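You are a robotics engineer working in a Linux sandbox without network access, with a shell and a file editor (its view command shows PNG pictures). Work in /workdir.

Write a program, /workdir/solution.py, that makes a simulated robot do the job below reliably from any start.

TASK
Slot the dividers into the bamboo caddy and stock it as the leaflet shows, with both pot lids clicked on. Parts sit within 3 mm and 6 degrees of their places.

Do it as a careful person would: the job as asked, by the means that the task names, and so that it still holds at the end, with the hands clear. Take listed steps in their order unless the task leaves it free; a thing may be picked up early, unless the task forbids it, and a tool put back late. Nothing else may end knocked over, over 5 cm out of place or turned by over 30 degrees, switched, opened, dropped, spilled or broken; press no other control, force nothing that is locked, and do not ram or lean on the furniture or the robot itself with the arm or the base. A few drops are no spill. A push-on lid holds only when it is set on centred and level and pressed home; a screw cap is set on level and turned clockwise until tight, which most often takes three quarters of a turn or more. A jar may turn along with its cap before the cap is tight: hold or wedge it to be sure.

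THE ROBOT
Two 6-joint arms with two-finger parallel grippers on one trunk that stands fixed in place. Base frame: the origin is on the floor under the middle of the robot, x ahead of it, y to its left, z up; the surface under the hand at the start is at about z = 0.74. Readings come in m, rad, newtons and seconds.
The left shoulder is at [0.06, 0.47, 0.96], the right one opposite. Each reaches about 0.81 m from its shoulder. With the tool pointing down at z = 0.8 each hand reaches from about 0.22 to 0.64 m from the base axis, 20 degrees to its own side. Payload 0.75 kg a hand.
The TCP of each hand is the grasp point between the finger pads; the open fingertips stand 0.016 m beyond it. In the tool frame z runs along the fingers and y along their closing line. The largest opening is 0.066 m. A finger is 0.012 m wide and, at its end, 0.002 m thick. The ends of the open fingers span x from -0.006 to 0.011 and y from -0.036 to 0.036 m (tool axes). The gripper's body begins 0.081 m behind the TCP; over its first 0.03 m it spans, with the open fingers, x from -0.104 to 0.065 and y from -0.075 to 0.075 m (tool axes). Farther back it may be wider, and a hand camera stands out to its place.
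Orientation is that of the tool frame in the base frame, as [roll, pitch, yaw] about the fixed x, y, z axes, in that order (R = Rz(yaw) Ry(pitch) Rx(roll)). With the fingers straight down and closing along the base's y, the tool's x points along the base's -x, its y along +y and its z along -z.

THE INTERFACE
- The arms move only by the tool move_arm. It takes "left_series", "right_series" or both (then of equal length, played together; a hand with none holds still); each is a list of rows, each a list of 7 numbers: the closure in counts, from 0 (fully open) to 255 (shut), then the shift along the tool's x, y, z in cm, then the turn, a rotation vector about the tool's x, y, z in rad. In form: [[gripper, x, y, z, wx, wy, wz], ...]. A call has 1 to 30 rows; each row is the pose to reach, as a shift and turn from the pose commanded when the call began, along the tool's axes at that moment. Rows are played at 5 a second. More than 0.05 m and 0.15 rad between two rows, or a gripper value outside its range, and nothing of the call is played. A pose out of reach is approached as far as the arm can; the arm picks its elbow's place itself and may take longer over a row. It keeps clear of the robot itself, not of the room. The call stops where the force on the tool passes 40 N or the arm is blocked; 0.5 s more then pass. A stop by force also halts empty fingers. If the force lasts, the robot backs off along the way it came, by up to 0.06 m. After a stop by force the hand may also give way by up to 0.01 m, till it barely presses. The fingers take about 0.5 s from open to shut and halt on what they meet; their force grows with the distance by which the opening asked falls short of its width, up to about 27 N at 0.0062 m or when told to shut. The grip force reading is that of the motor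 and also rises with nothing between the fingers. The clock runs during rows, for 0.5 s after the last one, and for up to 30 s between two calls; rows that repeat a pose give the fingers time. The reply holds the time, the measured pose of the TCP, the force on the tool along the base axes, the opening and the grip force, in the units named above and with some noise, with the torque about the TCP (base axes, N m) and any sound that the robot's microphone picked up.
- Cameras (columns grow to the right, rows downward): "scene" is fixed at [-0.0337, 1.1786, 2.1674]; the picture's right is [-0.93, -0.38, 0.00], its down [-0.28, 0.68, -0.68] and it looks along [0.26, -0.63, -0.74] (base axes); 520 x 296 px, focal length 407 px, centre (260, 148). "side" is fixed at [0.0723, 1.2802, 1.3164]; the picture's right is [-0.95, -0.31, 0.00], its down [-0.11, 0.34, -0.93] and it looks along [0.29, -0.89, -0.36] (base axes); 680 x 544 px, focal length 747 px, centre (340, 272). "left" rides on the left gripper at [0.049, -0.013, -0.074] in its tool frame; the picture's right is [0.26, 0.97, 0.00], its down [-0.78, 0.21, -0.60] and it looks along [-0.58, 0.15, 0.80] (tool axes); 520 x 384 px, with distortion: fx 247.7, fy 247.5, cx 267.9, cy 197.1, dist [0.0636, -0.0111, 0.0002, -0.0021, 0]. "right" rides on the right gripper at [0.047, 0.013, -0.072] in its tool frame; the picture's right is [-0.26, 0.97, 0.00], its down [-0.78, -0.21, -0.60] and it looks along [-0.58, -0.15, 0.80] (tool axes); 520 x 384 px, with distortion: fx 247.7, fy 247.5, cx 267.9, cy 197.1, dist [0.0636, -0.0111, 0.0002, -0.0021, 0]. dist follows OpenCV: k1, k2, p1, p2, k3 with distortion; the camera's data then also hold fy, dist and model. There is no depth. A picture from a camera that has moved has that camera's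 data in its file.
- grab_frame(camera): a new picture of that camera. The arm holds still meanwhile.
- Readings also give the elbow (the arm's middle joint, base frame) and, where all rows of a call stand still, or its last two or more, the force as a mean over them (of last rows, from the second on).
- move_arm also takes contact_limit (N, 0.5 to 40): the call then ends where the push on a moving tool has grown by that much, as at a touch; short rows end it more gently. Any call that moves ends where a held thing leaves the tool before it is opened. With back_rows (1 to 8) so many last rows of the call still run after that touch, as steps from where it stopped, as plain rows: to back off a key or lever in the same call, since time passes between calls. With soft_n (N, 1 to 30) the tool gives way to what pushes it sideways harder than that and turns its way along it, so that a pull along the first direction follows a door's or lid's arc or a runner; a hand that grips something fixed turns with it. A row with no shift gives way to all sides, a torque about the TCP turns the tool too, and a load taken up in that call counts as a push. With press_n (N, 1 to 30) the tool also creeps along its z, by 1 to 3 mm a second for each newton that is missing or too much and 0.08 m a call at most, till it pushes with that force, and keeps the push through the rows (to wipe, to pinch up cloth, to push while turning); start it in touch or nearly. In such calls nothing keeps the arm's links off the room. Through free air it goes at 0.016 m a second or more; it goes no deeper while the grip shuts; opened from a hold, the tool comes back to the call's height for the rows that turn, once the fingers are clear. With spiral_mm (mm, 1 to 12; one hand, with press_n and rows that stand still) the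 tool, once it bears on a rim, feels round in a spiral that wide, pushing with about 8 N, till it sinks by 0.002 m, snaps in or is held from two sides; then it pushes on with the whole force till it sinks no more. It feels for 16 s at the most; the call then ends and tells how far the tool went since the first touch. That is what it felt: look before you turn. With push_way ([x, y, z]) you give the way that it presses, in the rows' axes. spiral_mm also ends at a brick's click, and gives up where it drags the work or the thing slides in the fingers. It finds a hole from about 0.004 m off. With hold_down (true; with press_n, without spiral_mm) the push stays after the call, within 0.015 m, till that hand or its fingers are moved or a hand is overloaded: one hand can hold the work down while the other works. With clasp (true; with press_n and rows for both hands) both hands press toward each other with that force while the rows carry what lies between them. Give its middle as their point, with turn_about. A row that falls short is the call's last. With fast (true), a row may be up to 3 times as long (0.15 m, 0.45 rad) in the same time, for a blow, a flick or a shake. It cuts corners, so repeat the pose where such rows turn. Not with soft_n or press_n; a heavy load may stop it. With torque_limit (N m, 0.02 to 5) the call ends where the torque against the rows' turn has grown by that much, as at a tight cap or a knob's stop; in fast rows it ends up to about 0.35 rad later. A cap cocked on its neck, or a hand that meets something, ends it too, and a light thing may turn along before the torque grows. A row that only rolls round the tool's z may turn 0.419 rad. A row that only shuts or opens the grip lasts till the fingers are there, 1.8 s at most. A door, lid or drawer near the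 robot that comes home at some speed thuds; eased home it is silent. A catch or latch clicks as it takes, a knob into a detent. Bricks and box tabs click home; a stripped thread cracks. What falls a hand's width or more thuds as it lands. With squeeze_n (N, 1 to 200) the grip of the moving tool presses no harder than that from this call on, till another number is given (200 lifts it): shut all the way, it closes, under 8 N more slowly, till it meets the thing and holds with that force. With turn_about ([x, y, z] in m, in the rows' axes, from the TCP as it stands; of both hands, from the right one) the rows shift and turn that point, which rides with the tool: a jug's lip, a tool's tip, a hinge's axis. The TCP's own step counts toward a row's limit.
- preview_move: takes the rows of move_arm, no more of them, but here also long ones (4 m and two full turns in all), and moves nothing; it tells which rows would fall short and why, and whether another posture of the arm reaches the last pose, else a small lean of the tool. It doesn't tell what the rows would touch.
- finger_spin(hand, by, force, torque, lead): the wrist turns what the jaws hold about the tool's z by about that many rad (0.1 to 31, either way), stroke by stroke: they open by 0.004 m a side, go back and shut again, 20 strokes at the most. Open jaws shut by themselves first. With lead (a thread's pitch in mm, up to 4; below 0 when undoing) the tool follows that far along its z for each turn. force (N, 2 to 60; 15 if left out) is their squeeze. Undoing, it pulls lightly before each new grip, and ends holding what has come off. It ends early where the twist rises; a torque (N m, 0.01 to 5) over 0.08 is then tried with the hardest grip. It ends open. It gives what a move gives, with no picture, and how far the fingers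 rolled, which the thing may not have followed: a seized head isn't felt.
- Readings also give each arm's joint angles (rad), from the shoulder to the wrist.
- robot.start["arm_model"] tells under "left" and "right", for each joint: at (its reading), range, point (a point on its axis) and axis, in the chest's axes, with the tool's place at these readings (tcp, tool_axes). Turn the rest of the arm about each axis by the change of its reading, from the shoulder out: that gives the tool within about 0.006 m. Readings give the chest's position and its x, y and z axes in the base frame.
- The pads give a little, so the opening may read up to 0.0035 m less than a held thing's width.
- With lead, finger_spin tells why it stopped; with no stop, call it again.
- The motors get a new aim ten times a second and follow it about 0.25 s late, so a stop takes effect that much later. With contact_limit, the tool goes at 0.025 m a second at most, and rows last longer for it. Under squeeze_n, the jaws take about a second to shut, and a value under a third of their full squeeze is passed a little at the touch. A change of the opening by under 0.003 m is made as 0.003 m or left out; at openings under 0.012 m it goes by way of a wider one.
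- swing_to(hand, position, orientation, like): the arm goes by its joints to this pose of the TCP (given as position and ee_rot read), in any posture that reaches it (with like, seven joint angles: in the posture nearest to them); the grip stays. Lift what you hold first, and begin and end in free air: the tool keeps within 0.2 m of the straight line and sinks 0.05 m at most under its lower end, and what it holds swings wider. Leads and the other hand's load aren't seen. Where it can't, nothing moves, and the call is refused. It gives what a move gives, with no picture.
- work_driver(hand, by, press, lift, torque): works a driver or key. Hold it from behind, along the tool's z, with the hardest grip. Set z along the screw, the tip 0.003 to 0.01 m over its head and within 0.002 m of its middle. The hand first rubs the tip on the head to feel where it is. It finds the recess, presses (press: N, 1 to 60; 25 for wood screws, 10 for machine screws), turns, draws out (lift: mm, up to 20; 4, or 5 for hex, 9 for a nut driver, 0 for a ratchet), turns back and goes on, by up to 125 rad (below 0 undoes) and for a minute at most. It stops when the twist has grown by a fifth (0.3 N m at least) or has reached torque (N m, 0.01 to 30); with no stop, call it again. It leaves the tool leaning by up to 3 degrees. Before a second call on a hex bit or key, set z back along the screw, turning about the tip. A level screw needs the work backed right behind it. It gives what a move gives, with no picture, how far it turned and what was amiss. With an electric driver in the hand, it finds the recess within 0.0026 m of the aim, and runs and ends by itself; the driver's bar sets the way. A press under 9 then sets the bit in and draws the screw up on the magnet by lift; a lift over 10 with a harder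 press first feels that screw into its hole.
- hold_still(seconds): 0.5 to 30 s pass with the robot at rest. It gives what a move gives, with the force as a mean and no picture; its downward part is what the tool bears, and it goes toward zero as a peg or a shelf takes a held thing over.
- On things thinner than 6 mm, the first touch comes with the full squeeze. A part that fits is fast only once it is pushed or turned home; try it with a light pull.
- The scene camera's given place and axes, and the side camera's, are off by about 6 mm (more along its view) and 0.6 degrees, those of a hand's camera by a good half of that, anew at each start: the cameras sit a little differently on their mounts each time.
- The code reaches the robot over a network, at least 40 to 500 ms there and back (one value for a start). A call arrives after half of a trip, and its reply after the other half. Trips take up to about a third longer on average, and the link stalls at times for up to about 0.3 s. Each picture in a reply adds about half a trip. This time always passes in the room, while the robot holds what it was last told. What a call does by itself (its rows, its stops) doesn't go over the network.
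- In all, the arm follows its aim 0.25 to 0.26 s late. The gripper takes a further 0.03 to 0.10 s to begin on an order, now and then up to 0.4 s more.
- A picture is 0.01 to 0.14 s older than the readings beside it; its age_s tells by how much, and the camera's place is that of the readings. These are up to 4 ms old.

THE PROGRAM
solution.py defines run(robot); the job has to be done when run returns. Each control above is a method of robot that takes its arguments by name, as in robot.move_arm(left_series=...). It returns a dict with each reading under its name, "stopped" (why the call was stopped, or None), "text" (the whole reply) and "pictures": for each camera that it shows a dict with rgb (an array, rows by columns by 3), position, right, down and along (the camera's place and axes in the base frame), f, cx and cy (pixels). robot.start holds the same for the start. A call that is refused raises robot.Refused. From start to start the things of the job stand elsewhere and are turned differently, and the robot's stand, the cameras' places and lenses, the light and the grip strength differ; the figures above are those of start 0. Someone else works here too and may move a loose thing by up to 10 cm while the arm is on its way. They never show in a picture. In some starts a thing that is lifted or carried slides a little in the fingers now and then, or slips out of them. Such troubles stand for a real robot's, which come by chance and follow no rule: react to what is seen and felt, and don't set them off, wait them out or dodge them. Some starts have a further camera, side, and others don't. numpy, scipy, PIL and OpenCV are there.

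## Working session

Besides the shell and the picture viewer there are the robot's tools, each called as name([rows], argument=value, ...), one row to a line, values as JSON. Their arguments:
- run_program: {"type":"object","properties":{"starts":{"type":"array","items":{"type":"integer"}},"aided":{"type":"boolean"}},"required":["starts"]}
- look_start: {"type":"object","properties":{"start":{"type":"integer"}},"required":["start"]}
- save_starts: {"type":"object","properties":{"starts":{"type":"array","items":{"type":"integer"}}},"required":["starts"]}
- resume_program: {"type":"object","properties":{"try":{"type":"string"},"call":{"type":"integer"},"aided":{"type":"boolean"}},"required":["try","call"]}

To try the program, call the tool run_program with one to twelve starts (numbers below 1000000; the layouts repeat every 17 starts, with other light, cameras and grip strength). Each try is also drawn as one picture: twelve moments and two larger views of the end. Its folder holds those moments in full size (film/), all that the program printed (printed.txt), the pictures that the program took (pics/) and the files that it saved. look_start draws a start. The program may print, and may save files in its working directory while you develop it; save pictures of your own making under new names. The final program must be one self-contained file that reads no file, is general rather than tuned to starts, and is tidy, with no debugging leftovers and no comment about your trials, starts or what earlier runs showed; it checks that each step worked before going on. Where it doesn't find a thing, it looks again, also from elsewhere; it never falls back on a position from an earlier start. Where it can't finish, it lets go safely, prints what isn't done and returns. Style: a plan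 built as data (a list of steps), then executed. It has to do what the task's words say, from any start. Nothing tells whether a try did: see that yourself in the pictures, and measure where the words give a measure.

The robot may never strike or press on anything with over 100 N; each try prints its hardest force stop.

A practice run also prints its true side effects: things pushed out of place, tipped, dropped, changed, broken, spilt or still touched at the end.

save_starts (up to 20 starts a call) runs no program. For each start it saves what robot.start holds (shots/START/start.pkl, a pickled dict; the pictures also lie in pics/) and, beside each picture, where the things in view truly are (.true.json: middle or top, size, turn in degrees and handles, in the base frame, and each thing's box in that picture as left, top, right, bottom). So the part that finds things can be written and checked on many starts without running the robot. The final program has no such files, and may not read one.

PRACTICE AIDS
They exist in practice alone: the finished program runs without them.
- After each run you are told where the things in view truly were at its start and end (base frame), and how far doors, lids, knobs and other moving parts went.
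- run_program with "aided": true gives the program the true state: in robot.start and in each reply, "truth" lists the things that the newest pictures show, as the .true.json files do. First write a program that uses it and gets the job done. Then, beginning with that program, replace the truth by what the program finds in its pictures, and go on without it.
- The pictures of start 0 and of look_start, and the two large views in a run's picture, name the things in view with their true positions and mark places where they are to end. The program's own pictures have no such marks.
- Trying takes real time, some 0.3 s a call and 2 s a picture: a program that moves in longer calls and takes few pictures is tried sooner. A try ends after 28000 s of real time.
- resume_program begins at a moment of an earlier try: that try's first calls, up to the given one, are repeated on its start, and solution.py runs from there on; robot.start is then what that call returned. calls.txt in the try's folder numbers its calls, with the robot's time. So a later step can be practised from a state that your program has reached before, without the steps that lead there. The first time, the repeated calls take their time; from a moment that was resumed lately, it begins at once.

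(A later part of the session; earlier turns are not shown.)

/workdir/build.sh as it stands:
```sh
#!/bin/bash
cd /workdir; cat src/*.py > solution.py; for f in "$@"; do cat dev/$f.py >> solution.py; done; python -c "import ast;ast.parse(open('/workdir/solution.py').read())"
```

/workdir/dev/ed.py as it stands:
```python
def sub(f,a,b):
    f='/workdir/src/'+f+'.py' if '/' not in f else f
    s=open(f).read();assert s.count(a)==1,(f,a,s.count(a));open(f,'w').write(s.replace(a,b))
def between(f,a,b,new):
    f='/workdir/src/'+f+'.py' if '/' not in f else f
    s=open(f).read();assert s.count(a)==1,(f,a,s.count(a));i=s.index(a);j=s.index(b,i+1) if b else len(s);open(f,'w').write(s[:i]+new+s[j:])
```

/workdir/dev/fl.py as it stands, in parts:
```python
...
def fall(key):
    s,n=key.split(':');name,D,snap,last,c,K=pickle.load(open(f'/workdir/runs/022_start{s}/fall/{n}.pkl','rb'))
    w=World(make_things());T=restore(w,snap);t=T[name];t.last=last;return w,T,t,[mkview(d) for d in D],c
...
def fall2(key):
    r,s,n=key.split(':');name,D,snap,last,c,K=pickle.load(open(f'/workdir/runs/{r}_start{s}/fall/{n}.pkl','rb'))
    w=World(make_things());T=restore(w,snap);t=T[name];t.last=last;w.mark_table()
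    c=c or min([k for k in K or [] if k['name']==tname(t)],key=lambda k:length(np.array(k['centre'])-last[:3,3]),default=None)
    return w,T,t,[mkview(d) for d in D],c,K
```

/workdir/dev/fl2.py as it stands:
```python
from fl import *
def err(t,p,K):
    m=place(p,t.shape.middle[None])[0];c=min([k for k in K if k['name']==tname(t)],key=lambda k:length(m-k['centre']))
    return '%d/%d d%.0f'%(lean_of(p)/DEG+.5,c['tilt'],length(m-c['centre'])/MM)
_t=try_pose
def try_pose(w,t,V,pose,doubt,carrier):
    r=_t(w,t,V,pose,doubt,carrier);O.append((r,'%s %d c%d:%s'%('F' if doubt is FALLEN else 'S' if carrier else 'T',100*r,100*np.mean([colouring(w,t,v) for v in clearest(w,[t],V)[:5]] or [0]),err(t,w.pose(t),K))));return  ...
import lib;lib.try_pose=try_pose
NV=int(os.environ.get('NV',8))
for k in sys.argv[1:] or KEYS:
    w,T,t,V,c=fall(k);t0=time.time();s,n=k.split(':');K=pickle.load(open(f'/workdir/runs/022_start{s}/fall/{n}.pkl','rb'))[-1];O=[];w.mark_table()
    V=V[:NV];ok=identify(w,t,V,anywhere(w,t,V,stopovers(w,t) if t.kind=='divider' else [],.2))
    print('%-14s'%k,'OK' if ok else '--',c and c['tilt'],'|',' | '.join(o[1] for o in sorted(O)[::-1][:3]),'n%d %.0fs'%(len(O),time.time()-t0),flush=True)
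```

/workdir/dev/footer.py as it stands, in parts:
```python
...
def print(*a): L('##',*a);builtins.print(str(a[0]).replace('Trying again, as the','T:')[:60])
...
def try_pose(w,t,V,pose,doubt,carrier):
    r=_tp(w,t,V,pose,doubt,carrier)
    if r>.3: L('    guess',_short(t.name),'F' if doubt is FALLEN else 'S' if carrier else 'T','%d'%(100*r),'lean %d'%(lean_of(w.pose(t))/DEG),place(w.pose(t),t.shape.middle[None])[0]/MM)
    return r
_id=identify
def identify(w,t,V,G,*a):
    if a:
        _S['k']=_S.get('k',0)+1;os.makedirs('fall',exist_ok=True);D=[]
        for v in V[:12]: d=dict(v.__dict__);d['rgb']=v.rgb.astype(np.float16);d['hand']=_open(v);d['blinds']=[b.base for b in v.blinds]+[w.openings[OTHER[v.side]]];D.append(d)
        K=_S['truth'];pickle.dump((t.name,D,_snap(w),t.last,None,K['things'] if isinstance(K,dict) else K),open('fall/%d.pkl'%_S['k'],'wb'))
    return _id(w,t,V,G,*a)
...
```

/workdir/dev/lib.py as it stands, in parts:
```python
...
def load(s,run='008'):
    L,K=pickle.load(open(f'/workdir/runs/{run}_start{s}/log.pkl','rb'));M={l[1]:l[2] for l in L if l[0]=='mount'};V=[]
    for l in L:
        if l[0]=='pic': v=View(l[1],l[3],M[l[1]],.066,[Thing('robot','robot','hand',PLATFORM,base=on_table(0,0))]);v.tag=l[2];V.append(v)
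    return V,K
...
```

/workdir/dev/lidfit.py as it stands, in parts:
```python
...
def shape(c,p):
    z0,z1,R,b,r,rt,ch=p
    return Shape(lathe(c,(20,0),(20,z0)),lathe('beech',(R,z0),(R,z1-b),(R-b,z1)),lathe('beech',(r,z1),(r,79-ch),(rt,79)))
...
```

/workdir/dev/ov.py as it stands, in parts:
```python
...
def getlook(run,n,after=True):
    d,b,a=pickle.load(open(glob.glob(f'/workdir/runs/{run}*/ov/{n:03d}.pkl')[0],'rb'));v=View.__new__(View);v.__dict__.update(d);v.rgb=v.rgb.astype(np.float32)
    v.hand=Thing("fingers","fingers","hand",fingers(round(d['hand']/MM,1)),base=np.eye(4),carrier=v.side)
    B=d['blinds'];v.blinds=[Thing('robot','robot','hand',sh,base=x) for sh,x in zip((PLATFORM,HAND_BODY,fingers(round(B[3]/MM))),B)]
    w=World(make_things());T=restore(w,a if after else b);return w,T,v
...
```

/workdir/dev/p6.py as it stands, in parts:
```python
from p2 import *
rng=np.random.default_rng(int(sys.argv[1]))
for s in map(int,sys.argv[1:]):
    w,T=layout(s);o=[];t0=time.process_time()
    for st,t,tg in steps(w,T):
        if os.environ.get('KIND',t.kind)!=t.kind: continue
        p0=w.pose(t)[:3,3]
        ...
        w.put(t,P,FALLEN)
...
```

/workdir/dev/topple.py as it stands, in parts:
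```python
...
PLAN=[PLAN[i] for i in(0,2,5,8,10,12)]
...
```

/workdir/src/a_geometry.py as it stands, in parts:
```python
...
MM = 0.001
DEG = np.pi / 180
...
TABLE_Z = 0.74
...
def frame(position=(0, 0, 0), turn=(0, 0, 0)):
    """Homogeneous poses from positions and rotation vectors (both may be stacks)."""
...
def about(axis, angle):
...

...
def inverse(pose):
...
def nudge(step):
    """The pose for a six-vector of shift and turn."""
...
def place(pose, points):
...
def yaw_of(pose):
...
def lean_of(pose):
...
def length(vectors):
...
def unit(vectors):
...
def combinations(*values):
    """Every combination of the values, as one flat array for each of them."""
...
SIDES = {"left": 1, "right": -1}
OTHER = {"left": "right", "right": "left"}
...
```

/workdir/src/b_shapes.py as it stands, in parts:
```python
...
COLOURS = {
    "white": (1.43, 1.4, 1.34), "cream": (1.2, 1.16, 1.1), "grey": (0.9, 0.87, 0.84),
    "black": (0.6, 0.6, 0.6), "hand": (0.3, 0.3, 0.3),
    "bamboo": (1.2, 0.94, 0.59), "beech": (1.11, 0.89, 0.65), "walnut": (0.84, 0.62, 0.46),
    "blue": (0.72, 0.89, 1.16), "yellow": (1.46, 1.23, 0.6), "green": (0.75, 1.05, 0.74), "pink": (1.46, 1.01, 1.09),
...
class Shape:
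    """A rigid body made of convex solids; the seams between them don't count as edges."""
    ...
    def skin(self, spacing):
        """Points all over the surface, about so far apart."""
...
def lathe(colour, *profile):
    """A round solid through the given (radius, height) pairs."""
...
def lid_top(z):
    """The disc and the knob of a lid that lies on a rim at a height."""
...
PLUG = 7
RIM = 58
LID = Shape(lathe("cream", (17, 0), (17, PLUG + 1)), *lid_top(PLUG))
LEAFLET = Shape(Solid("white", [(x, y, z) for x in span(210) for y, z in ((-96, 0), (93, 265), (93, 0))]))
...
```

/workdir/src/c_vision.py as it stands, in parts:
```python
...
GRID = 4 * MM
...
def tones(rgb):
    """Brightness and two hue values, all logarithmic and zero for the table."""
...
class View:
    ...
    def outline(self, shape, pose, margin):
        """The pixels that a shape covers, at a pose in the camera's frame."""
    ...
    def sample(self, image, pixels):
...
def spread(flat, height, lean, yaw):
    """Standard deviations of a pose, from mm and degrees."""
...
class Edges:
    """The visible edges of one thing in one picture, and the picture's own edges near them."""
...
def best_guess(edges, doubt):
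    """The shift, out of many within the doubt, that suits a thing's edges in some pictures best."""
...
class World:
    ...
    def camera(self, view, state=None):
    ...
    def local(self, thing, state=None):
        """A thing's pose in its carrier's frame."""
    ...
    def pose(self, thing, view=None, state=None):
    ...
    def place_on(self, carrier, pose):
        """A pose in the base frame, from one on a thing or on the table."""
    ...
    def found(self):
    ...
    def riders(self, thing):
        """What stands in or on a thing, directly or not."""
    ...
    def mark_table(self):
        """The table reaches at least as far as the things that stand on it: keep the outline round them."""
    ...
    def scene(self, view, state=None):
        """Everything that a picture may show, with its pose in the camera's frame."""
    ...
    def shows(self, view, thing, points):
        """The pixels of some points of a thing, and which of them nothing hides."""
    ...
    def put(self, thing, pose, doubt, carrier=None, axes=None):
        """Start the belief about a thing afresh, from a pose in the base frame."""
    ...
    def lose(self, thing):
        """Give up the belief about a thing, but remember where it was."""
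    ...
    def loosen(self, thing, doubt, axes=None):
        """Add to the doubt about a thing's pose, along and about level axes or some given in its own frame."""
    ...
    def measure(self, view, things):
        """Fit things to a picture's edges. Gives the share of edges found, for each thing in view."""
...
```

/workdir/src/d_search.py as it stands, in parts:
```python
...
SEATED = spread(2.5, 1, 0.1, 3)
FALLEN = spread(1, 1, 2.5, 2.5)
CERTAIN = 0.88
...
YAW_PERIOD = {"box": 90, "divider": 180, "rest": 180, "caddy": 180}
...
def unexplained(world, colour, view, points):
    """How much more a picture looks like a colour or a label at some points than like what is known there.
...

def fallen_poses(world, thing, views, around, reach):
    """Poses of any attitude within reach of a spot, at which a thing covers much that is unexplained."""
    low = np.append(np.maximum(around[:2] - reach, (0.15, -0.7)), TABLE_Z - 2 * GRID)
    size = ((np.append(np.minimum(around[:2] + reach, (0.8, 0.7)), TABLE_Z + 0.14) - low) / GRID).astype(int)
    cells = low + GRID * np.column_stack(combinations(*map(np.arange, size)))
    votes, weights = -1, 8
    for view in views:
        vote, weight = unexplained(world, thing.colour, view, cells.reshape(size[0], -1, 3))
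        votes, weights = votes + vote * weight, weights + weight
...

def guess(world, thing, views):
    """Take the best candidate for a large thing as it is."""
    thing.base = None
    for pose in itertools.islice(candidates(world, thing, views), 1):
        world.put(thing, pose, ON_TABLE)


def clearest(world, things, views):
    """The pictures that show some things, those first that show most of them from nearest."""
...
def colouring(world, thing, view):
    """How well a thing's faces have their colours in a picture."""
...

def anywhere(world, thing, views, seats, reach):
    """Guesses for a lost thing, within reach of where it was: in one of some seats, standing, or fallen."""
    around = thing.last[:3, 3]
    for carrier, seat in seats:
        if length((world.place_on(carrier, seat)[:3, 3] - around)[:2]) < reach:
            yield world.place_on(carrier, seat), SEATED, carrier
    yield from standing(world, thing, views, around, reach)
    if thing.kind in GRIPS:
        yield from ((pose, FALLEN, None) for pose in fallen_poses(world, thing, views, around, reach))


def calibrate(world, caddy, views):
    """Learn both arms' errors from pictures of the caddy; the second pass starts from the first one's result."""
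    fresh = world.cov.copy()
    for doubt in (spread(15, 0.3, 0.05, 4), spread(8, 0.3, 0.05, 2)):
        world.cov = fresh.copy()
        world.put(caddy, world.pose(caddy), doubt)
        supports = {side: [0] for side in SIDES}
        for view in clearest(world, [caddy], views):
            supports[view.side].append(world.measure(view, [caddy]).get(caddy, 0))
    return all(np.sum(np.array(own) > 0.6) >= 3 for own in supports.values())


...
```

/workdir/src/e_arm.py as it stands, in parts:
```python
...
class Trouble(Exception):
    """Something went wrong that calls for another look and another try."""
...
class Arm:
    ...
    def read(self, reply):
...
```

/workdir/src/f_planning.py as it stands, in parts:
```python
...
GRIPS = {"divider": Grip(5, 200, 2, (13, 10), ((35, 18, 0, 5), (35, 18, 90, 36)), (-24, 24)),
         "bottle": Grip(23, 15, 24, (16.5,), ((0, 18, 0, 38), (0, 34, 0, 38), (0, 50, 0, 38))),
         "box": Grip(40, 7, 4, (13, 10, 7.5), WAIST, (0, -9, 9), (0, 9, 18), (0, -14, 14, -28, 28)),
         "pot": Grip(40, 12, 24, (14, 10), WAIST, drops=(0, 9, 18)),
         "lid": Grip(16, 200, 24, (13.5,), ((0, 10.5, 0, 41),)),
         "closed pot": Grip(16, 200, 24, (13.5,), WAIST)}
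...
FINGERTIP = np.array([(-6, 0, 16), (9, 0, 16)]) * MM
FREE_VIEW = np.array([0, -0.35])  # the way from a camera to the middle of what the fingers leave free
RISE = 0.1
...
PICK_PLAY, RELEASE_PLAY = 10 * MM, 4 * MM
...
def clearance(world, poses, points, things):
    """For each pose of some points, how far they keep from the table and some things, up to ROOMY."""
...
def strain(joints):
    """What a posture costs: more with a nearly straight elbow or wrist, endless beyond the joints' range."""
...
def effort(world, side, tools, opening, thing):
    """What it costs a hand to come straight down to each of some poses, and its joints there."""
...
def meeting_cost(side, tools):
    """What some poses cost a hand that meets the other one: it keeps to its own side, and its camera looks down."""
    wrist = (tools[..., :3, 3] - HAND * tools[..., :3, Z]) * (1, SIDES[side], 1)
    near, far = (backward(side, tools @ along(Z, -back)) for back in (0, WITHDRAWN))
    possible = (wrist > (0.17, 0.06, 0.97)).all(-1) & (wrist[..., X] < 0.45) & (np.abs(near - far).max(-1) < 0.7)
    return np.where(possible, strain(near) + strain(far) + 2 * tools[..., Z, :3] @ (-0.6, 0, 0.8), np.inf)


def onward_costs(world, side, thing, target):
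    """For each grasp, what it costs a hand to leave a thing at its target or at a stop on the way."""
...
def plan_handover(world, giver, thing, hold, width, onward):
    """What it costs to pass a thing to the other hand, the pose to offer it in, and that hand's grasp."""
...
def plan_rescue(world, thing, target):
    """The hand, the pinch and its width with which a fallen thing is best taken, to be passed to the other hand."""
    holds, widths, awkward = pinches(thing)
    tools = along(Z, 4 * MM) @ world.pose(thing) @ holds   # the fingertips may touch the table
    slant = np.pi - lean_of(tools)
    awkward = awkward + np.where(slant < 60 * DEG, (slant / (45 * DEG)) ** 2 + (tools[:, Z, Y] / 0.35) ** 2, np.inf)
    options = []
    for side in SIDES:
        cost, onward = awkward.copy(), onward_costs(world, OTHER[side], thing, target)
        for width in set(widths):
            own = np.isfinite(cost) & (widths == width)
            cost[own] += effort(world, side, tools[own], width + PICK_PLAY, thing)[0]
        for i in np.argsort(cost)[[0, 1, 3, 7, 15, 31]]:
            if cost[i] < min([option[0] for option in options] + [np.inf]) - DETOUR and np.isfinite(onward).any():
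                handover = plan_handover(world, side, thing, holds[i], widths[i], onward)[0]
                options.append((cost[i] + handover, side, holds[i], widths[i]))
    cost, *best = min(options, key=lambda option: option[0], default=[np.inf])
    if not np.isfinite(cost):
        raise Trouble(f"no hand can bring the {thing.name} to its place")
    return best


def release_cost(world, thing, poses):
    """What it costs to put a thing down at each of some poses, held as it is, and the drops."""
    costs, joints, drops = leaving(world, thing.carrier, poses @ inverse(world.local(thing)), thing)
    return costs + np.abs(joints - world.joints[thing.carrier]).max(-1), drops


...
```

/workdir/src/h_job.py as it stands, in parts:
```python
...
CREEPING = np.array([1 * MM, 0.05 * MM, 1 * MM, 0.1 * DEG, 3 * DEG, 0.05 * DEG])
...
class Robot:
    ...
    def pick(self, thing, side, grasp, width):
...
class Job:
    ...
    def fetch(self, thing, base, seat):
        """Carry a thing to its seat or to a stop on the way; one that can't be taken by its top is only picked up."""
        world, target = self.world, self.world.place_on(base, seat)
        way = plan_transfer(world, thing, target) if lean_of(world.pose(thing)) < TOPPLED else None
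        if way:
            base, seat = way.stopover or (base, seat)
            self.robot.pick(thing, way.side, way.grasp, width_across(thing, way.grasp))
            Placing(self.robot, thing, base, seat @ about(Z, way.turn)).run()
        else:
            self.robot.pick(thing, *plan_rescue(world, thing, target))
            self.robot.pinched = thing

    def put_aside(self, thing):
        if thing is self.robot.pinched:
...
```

View /workdir/pics/a.png

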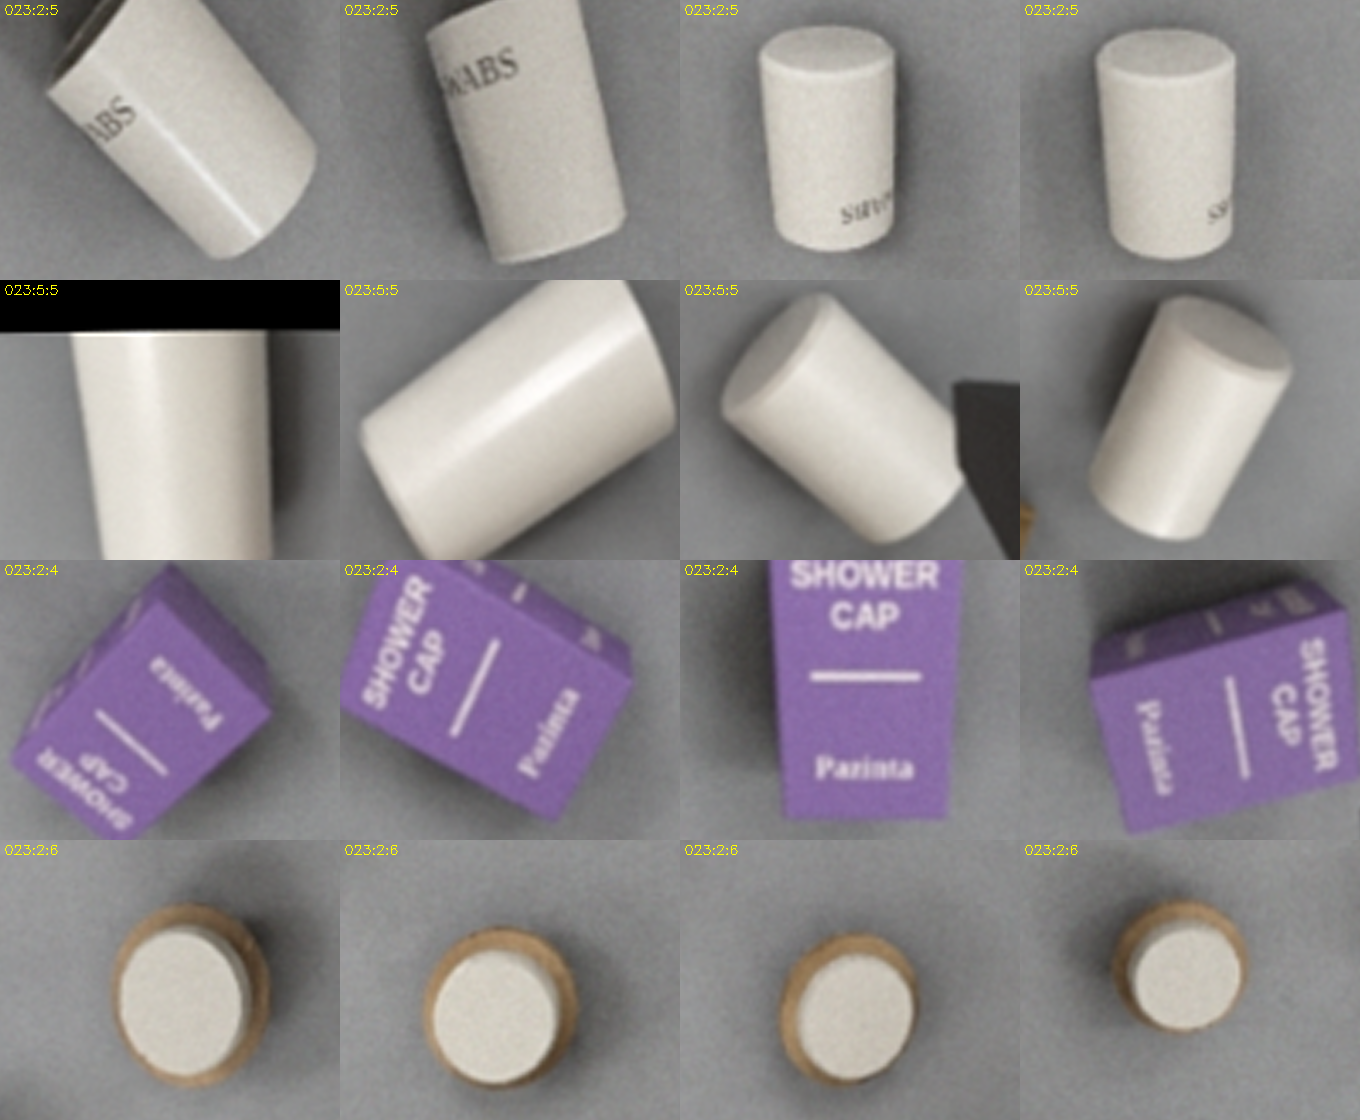

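```bash
cd /workdir/dev && cat > eb3.py <<'EOF'
from fl import *
C=[]
for run in ['021_start13','021_start37','020_start29','020_start32']:
    N=len(glob.glob(f'/workdir/runs/{run}/ov/*.pkl'))
    for n in range(N-45,N-6):
        w,T,v=getlook(run,n)
        C+=[(w,v,t) for t in w.found() if t.kind=='lid' and t.carrier==OTHER[v.side]]
F=[fall2(k) for k in('023:2:6','023:2:7','023:5:6')];P0=[(444.4,430.7),(438.6,415.3),(335.6,-92.8)]
for r0,r1,z in((17,17,0),(16,16,0),(15,15,0),(14.5,14.5,0),(14,14,0),(15,16.5,0),(14,16.5,0)):
    S=Shape(lathe("white", (r0, z), (r1, PLUG + 1)), *lid_top(PLUG));R=[];U=[]
    for w,v,t in C:
        t.shape=S;st=w.state.copy(),w.cov.copy();w.loosen(t,CREEPING,inverse(w.local(t)));R.append(w.measure(v,[t]).get(t,np.nan));w.state,w.cov=st
    for (w,T,t,V,c,K),p in zip(F,P0):
        t.shape=S;r=try_pose(w,t,V,frame((p[0]*MM,p[1]*MM,.768),(np.pi,0,0)),FALLEN,None);U.append('%d(%d,%.1f)'%(100*r,lean_of(w.pose(t))/DEG,w.pose(t)[2,3]/MM-740))
    print(r0,r1,'%.1f'%(100*np.nanmean(R)),*U)
EOF
python eb3.py; cat > /tmp/t.py <<'EOF'
import sys;sys.path.insert(0,'/workdir/dev')
from fl import *
w,T,t,V,c,K=fall2('023:2:1');print(identify(w,t,V,anywhere(w,t,V,[],.13)),lean_of(w.pose(t))/DEG,place(w.pose(t),t.shape.corners)[:,2].min())
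tg=w.place_on(T['caddy'],PLAN[0].seat)
for s in SIDES: print(s,onward_costs(w,s,t,tg).min())
EOF
python /tmp/t.py
```

```text
17 17 85.0 80(173,24.9) 78(171,26.0) 70(173,25.8)
16 16 88.6 81(174,27.5) 82(176,28.0) 86(176,29.5)
15 15 91.0 77(178,29.9) 81(178,29.2) 72(176,31.4)
14.5 14.5 91.6 66(172,29.5) 67(172,30.7) 68(174,31.5)
14 14 92.3 61(172,30.0) 62(172,30.2) 64(170,32.9)
15 16.5 92.6 79(177,30.4) 80(177,29.9) 75(177,31.3)
14 16.5 92.0 65(174,30.7) 58(172,30.6) 66(172,32.2)
True 77.42112319230196 0.7373775788955883
left 0.9175510204081634
right 0.8
```

```bash
cd /workdir/dev && python - <<'EOF'
from ed import *
sub('b_shapes','''"white": (1.43, 1.4, 1.34), "cream": (1.2, 1.16, 1.1), "grey": (0.9, 0.87, 0.84),
    "black": (0.6, 0.6, 0.6), "hand": (0.3, 0.3, 0.3),
''','''"white": (1.43, 1.4, 1.34), "grey": (0.9, 0.87, 0.84), "black": (0.6, 0.6, 0.6), "hand": (0.3, 0.3, 0.3),
''')
sub('b_shapes','lathe("cream", (17, 0), (17, PLUG + 1))','lathe("white", (15.5, 0), (16.5, PLUG + 1))')
S='d_search'
sub(S,"FALLEN = spread(1, 1, 2.5, 2.5)","LYING = spread(1, 0.2, 0.2, 2.5)\nPROPPED = spread(1, 1, 2.5, 2.5)")
between(S,"def try_pose(","def identify(",'''def top_heaviness(world, thing, views):
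    """From -1 to 1, how much more detail the pictures show at a thing's top, with its print or mouth, than at its foot."""
    points, detail, counts = thing.shape.skin(2 * MM), 1e-3, 1
    ends = np.array([points[:, Z] > 0.7 * thing.shape.height, points[:, Z] < 0.3 * thing.shape.height])
    for view in views:
        pixels, visible = world.shows(view, thing, points)
        inner = cv2.erode(view.outline(thing.shape, world.scene(view)[thing], 0).astype(np.uint8), np.ones((7, 7)))
        visible &= view.sample(inner, pixels[None])[0] > 0.99
        busy = np.abs(cv2.Laplacian(cv2.GaussianBlur(tones(view.rgb)[..., 0], (0, 0), 1), -1))
        detail, counts = detail + (ends & visible) @ view.sample(busy, pixels[None])[0], counts + (ends & visible).sum(1)
    top, foot = detail / counts
    return (top - foot) / (top + foot)


def oddness(world, thing, views):
    """What speaks against a thing's pose: wrong colours, hovering or sinking in, leaning, and being the wrong way up."""
    pose, others = world.pose(thing), [other for other in world.found() if other is not thing]
    odd = max(0, 0.35 - np.mean([colouring(world, thing, view) for view in views])) + 0.05 * lean_of(pose) / np.pi
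    if thing.carrier is None and thing.kind in GRIPS:
        odd += max(0, abs(clearance(world, pose[None], thing.shape.skin(4 * MM), others)[0]) - 3 * MM) / 0.03
    if thing.kind in ("box", "pot") and lean_of(pose) > 60 * DEG:
        odd += 0.15 * (top_heaviness(world, thing, views) < 0)
    return odd


def try_pose(world, thing, views, pose, doubt, carrier):
    """Fit a thing, with whatever it carries, from a pose. Gives how well the pictures bear that out."""
    period = YAW_PERIOD.get(thing.kind, 1) * DEG
    world.put(thing, pose @ about(Z, period * np.round((yaw_of(thing.last) - yaw_of(pose)) / period)), doubt, carrier)
    group = [thing] + world.riders(thing)
    views = clearest(world, group, views)[:5]
    if len(views) < 2:
        return 0
    supports = [np.mean(list(world.measure(view, group).values()) or [0]) for view in views]
    return (np.mean(supports) + np.median(supports)) / 2 - oddness(world, thing, views) - 0.05 * (doubt is PROPPED)


''')
sub(S,'''def anywhere(''','''def laid_flat(shape, pose):
    """A pose tipped onto a side that nearly faces the table, and set on the table."""
    planes = ConvexHull(shape.corners - shape.middle).equations
    normals, heights = planes[:, :3] @ pose[:3, :3].T, -planes[:, 3]
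    side = (heights + 0.04 * normals[:, Z]).argmin()
    tip = unit(np.cross(normals[side], (0, 0, -1))) * np.arccos(np.clip(-normals[side, Z], -1, 1))
    middle = place(pose, shape.middle[None])[0]
    return frame((*middle[:2], TABLE_Z + heights[side]), tip) @ frame(-middle) @ pose


def aligned(world, thing, views, pose, doubt):
    """A rough pose, shifted by up to several times a doubt to where the edges suit all pictures at once."""
    world.put(thing, pose, doubt)
    views = clearest(world, [thing], views)[:5]
    for size in (5, 4, 3, 2, 1):
        wider = size ** 2 * world.cov[thing.slot, thing.slot]
        edges = [Edges(view, thing, world.scene(view), world.camera(view)[Z, :3], wider) for view in views]
        thing.base = thing.base @ nudge(best_guess(edges, wider))
    return thing.base


def anywhere(''')
sub(S,'''    if thing.kind in GRIPS:
        yield from ((pose, FALLEN, None) for pose in fallen_poses(world, thing, views, around, reach))
''','''    for pose in fallen_poses(world, thing, views, around, reach) if thing.kind in GRIPS else ():
        for rough, doubt in ((laid_flat(thing.shape, pose), LYING), (pose, PROPPED)):
            yield aligned(world, thing, views, rough, doubt), doubt, None
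''')
import re
for f in('footer','fl2'):
    s=open(f+'.py').read().replace("'F' if doubt is FALLEN","'F' if doubt is PROPPED else 'L' if doubt is LYING");open(f+'.py','w').write(s)
sub('/workdir/dev/fl2.py',"w,T,t,V,c=fall(k);t0=time.time();s,n=k.split(':');K=pickle.load(open(f'/workdir/runs/022_start{s}/fall/{n}.pkl','rb'))[-1];O=[];w.mark_table()","w,T,t,V,c,K=fall2(k);t0=time.time();O=[]")
sub('/workdir/dev/fl2.py',"100*np.mean([colouring(w,t,v) for v in clearest(w,[t],V)[:5]] or [0])","100*top_heaviness(w,t,clearest(w,[t],V)[:5]) if r>.5 else 0")
EOF
sed -i 's/FALLEN/LYING/' p6.py
python fl2.py 023:2:{1..7} 023:5:{1..6} > /tmp/f4.txt 2>&1 & python fl2.py 022:2:{longd,shampoo,shortd1,padpot} 022:5:{padpot,shortd1} 022:9:{lid1,lid2,longd,padpot,showercapbox,swabpot}; wait; cat /tmp/f4.txt
```

```text
022:2:longd    -- 102 | T 33 c0:0/102 d178 | L 31 c0:1/102 d22 | S 30 c0:0/102 d35 n29 30s
022:2:shampoo  OK 91 | L 66 c1:91/91 d6 | F 66 c0:90/91 d6 | L 65 c-1:90/91 d6 n14 14s
022:2:shortd1  OK 118 | F 85 c-24:118/118 d6 | F 74 c-56:111/118 d6 | F 72 c53:69/118 d6 n25 22s
022:2:padpot   OK 0 | T 79 c27:0/0 d7 | L 72 c52:2/0 d176 | T 71 c57:0/0 d177 n24 19s
022:5:padpot   OK 0 | T 68 c42:0/0 d3 | L 48 c0:89/0 d157 | T 48 c0:0/0 d254 n24 23s
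022:5:shortd1  OK 0 | L 96 c-58:1/0 d4 | T 73 c45:0/0 d237 | T 49 c0:0/0 d215 n6 7s
022:9:lid1     OK 130 | L 83 c-56:129/130 d3 | F 80 c-58:128/130 d4 | F 78 c-56:126/130 d4 n27 19s
022:9:lid2     OK 130 | L 79 c31:130/130 d4 | F 74 c36:128/130 d4 | F 73 c32:129/130 d4 n27 15s
022:9:longd    OK 0 | L 89 c-19:0/0 d6 | S 82 c-4:0/0 d8 | T 70 c-30:0/0 d58 n6 5s
022:9:padpot   OK 0 | T 78 c55:0/0 d4 | L 76 c54:1/0 d4 | F 73 c34:3/0 d4 n20 12s
022:9:showercapbox OK 42 | F 92 c-16:42/42 d3 | T 39 c0:0/42 d10 | T 33 c0:0/42 d10 n6 4s
022:9:swabpot  OK 90 | L 91 c29:90/90 d5 | L 71 c-20:90/90 d5 | F 65 c-20:89/90 d5 n7 5s
023:2:1        OK 90 | F 65 c1:63/90 d12 | F 60 c-34:90/90 d13 | T 45 c0:0/90 d51 n24 15s
023:2:2        OK 90 | F 90 c4:88/90 d6 | T 31 c0:0/90 d16 | L 30 c0:1/90 d16 n7 5s
023:2:3        OK 91 | L 93 c44:89/91 d8 | L 46 c0:88/91 d7 | F 31 c0:81/91 d7 n7 6s
023:2:4        OK 90 | L 95 c25:90/90 d8 | L 76 c-20:92/90 d9 | F 75 c-25:90/90 d9 n7 6s
023:2:5        OK 90 | F 90 c71:89/90 d7 | L 83 c48:92/90 d7 | L 79 c-61:91/90 d7 n8 7s
023:2:6        OK 180 | F 82 c-91:176/180 d8 | F 66 c-92:157/180 d7 | L 53 c28:132/180 d8 n27 13s
023:2:7        OK 180 | L 51 c6:130/180 d6 | L 46 c0:131/180 d9 | F 42 c0:10/180 d12 n28 16s
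023:5:1        -- 90 | T 42 c0:0/90 d18 | L 41 c0:1/90 d18 | T 37 c0:0/90 d39 n20 13s
023:5:2        OK 90 | F 86 c-8:82/90 d2 | S 59 c-12:0/90 d160 | F 57 c-8:52/90 d15 n25 16s
023:5:3        OK 91 | L 86 c29:92/91 d2 | L 85 c30:91/91 d1 | F 81 c29:92/91 d1 n24 18s
023:5:4        OK 90 | L 96 c28:90/90 d2 | L 81 c-28:90/90 d2 | F 76 c-28:90/90 d2 n7 6s
023:5:5        OK 90 | L 91 c17:90/90 d2 | T 17 c0:0/90 d16 | T 13 c0:0/90 d18 n5 4s
023:5:6        OK 180 | F 84 c-91:177/180 d3 | F 65 c-91:165/180 d1 | L 60 c21:133/180 d4 n28 16s
```

```bash
cd /workdir/dev && python - <<'EOF'
from ed import *
S='d_search'
between(S,"def fallen_poses(","def guess(",'''class Traces:
    """Where in the space over the table, within reach of a spot, the pictures agree on a lost thing's colour."""

    def __init__(self, world, thing, views, around, reach):
        self.thing, self.chance = thing, np.random.default_rng(len(views))
        self.points = thing.shape.skin(thing.shape.radius / 6) - thing.shape.middle
        self.low = np.append(np.clip(around[:2] - reach, (0.15, -0.7), (0.7, 0.6)), TABLE_Z - 2 * GRID)
        high = np.append(np.clip(around[:2] + reach, (0.25, -0.6), (0.8, 0.7)), TABLE_Z + 0.14)
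        size = ((high - self.low) / GRID).astype(int)
        self.cells = self.low + GRID * np.column_stack(combinations(*map(np.arange, size)))
        votes, weights = -1, 8
        for view in views:
            vote, weight = unexplained(world, thing.colour, view, self.cells.reshape(size[0], -1, 3))
            votes, weights = votes + vote * weight, weights + weight
        self.volume = np.where(self.cells[:, Z] < TABLE_Z - MM, -1, (votes / weights).ravel()).reshape(size)

    def worth(self, middles):
        """How much of the traces the thing covers, for poses of its middle; the lower the better."""
        spots = np.moveaxis(place(middles, self.points) - self.low, -1, 0) / GRID
        return map_coordinates(self.volume, spots, order=1, cval=-0.3).mean(-1) - middles[..., Z, 3]

    def best_fits(self, odds, lean=None):
        """Poses of the thing's middle, the best first: lying on the table at a lean, or in any attitude."""
        middles = frame(self.chance.choice(self.cells, 4000, p=odds), Rotation.random(4000, self.chance).as_rotvec())
        freedom = np.repeat([1, 2 / self.thing.shape.radius], 3)
        if lean is not None:
            height = TABLE_Z - place(about(X, lean), self.points)[:, Z].min()
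            middles = frame(middles[:, :3, 3] * (1, 1, 0) + (0, 0, height)) @ about(Z, yaw_of(middles)) @ about(X, lean)
            freedom *= (1, 1, 0, 0, 0, 1)
        for stride in np.geomspace(6 * MM, MM, 25):
            middles = middles[np.argsort(-self.worth(middles))[:20]]
            steps = stride * freedom * self.chance.normal(size=(30, 20, 6)) * (self.chance.random((30, 20, 6)) < 0.5)
            spots = middles[:, :3, 3]
            tried = np.concatenate([[middles], frame(spots) @ nudge(steps) @ frame(-spots) @ middles])
            middles = tried[self.worth(tried).argmax(0), np.arange(20)]
        return middles

    def guesses(self):
        """Rough poses and their doubts, for the three strongest traces in turn."""
        shape, lid = self.thing.shape, self.thing.kind == "lid"
        strength, foot = gaussian_filter(np.maximum(self.volume, 1e-3), 2).ravel() ** 4, frame(-shape.middle)
        for _ in range(3):
            odds = strength * (length(self.cells - self.cells[strength.argmax()]) < shape.radius + 0.015)
            strength, odds = strength - odds, odds / odds.sum()
            for lean, ways in ((0, 1), (130, 6) if lid else (90, 2), (180, 1)):
                middle = self.best_fits(odds, lean * DEG)[0]
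                for turn in np.arange(ways) * 2 * np.pi / ways:
                    yield middle @ frame(turn=turn * middle[Z, :3]) @ foot, LYING
            first, *others = self.best_fits(odds)
            for middle in [first] + [other for other in others if abs(other[:3, Z] @ first[:3, Z]) < 0.9][:1]:
                for pose in sorted(middle @ about(X, np.array([0, np.pi])) @ foot, key=lean_of):
                    yield pose, PROPPED


''')
between(S,"def laid_flat(","def aligned(","")
between(S,"    for pose in fallen_poses(","\n\ndef calibrate",'''    if thing.kind in GRIPS:
        for pose, doubt in Traces(world, thing, views, around, reach).guesses():
            yield aligned(world, thing, views, pose, doubt), doubt, None
''')
EOF
python fl2.py 023:2:{1..7} 023:5:{1..6} > /tmp/f4.txt 2>&1 & python fl2.py 022:2:{longd,shampoo,shortd1,padpot} 022:5:{padpot,shortd1} 022:9:{lid1,lid2,longd,padpot,showercapbox,swabpot}; wait; cat /tmp/f4.txt
```

```text
022:2:longd    -- 102 | L 41 c0:90/102 d4 | T 33 c0:0/102 d178 | S 30 c0:0/102 d35 n29 33s
022:2:shampoo  OK 91 | L 69 c0:90/91 d5 | F 67 c0:90/91 d5 | F 67 c0:90/91 d5 n20 23s
022:2:shortd1  OK 118 | F 85 c-25:118/118 d6 | F 85 c-22:118/118 d6 | F 85 c-23:119/118 d6 n27 26s
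022:2:padpot   OK 0 | T 79 c27:0/0 d7 | L 74 c57:1/0 d177 | T 71 c57:0/0 d177 n24 22s
022:5:padpot   OK 0 | T 68 c42:0/0 d3 | T 48 c0:0/0 d254 | L 47 c0:89/0 d130 n24 18s
022:5:shortd1  OK 0 | L 95 c-65:3/0 d4 | T 73 c45:0/0 d237 | T 49 c0:0/0 d215 n6 3s
022:9:lid1     OK 130 | L 86 c-58:128/130 d4 | F 81 c-57:128/130 d3 | F 80 c-53:127/130 d4 n39 16s
022:9:lid2     OK 130 | L 81 c35:132/130 d4 | F 76 c34:130/130 d4 | F 75 c35:127/130 d4 n39 16s
022:9:longd    OK 0 | L 92 c8:1/0 d5 | S 82 c-4:0/0 d8 | T 70 c-30:0/0 d58 n6 4s
022:9:padpot   OK 0 | T 78 c55:0/0 d4 | L 77 c51:1/0 d4 | L 71 c47:90/0 d149 n26 15s
022:9:showercapbox OK 42 | F 92 c-16:42/42 d3 | L 41 c0:1/42 d10 | T 39 c0:0/42 d10 n9 6s
022:9:swabpot  OK 90 | L 88 c26:90/90 d5 | L 23 c0:2/90 d12 | T 19 c0:0/90 d11 n6 3s
023:2:1        OK 90 | L 95 c-6:90/90 d10 | L 78 c-34:89/90 d9 | T 45 c0:0/90 d51 n7 7s
023:2:2        OK 90 | L 95 c4:91/90 d6 | L 83 c23:91/90 d6 | L 33 c0:1/90 d17 n8 6s
023:2:3        OK 91 | L 95 c40:89/91 d8 | T 28 c0:0/91 d31 | T 27 c0:0/91 d33 n6 6s
023:2:4        OK 90 | L 94 c25:92/90 d8 | L 43 c0:2/90 d13 | T 37 c0:0/90 d18 n6 6s
023:2:5        OK 90 | L 95 c57:91/90 d7 | T 24 c0:0/90 d21 | T 24 c0:0/90 d13 n6 5s
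023:2:6        OK 180 | L 89 c-91:178/180 d7 | L 60 c53:2/180 d9 | L 57 c35:129/180 d6 n11 9s
023:2:7        OK 180 | L 92 c-91:179/180 d7 | L 49 c0:130/180 d9 | L 49 c0:1/180 d10 n36 21s
023:5:1        OK 90 | L 95 c19:89/90 d4 | L 75 c-45:89/90 d3 | T 42 c0:0/90 d18 n7 6s
023:5:2        OK 90 | L 96 c-10:92/90 d1 | L 83 c38:90/90 d2 | S 59 c-12:0/90 d160 n8 6s
023:5:3        OK 91 | L 87 c32:92/91 d1 | L 87 c32:92/91 d1 | L 86 c32:92/91 d1 n26 23s
023:5:4        OK 90 | L 96 c28:90/90 d2 | L 51 c11:1/90 d9 | T 46 c0:0/90 d11 n6 5s
023:5:5        OK 90 | L 90 c16:90/90 d1 | L 82 c-4:88/90 d1 | L 20 c0:1/90 d10 n7 6s
023:5:6        OK 180 | L 89 c-91:176/180 d2 | L 63 c23:132/180 d8 | L 62 c21:2/180 d6 n12 9s
```

```bash
cd /workdir/dev && python - <<'EOF'
from ed import *
between('f_planning',"    options = []\n","def release_cost(",'''    best, least = None, np.inf
    for side in SIDES:
        cost, onward = awkward.copy(), onward_costs(world, OTHER[side], thing, target)
        for width in set(widths):
            own = np.isfinite(cost) & (widths == width)
            cost[own] += effort(world, side, tools[own], width + PICK_PLAY, thing)[0]
        for i in np.argsort(cost)[[0, 1, 3, 7, 15, 31]]:
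            if cost[i] + onward.min() < least:
                total = cost[i] + plan_handover(world, side, thing, holds[i], widths[i], onward)[0]
                if total < least:
                    best, least = (side, holds[i], widths[i]), total
    return best


''')
sub('f_planning',"is best taken, to be passed to the other hand.","is best taken to be passed on; or None.")
sub('f_planning',"strain(far) + 2 * tools[..., Z, :3] @ (-0.6, 0, 0.8), np.inf)","strain(far) + 2 + 2 * tools[..., Z, :3] @ CAMERA_AXIS, np.inf)")
sub('f_planning',"FREE_VIEW = ","CAMERA_AXIS = np.array([-0.6, 0, 0.8])\nFREE_VIEW = ")
sub('h_job','''        else:
            self.robot.pick(thing, *plan_rescue(world, thing, target))
            self.robot.pinched = thing
''','''        elif rescue := plan_rescue(world, thing, target):
            self.robot.pick(thing, *rescue)
            self.robot.pinched = thing
        else:
            world.lose(thing)
            raise Trouble(f"no hand can bring the {thing.name} to its place")
''')
EOF
cd ..; ./build.sh footer; cp -r src /tmp/src_024
```

```text
(no output)
```

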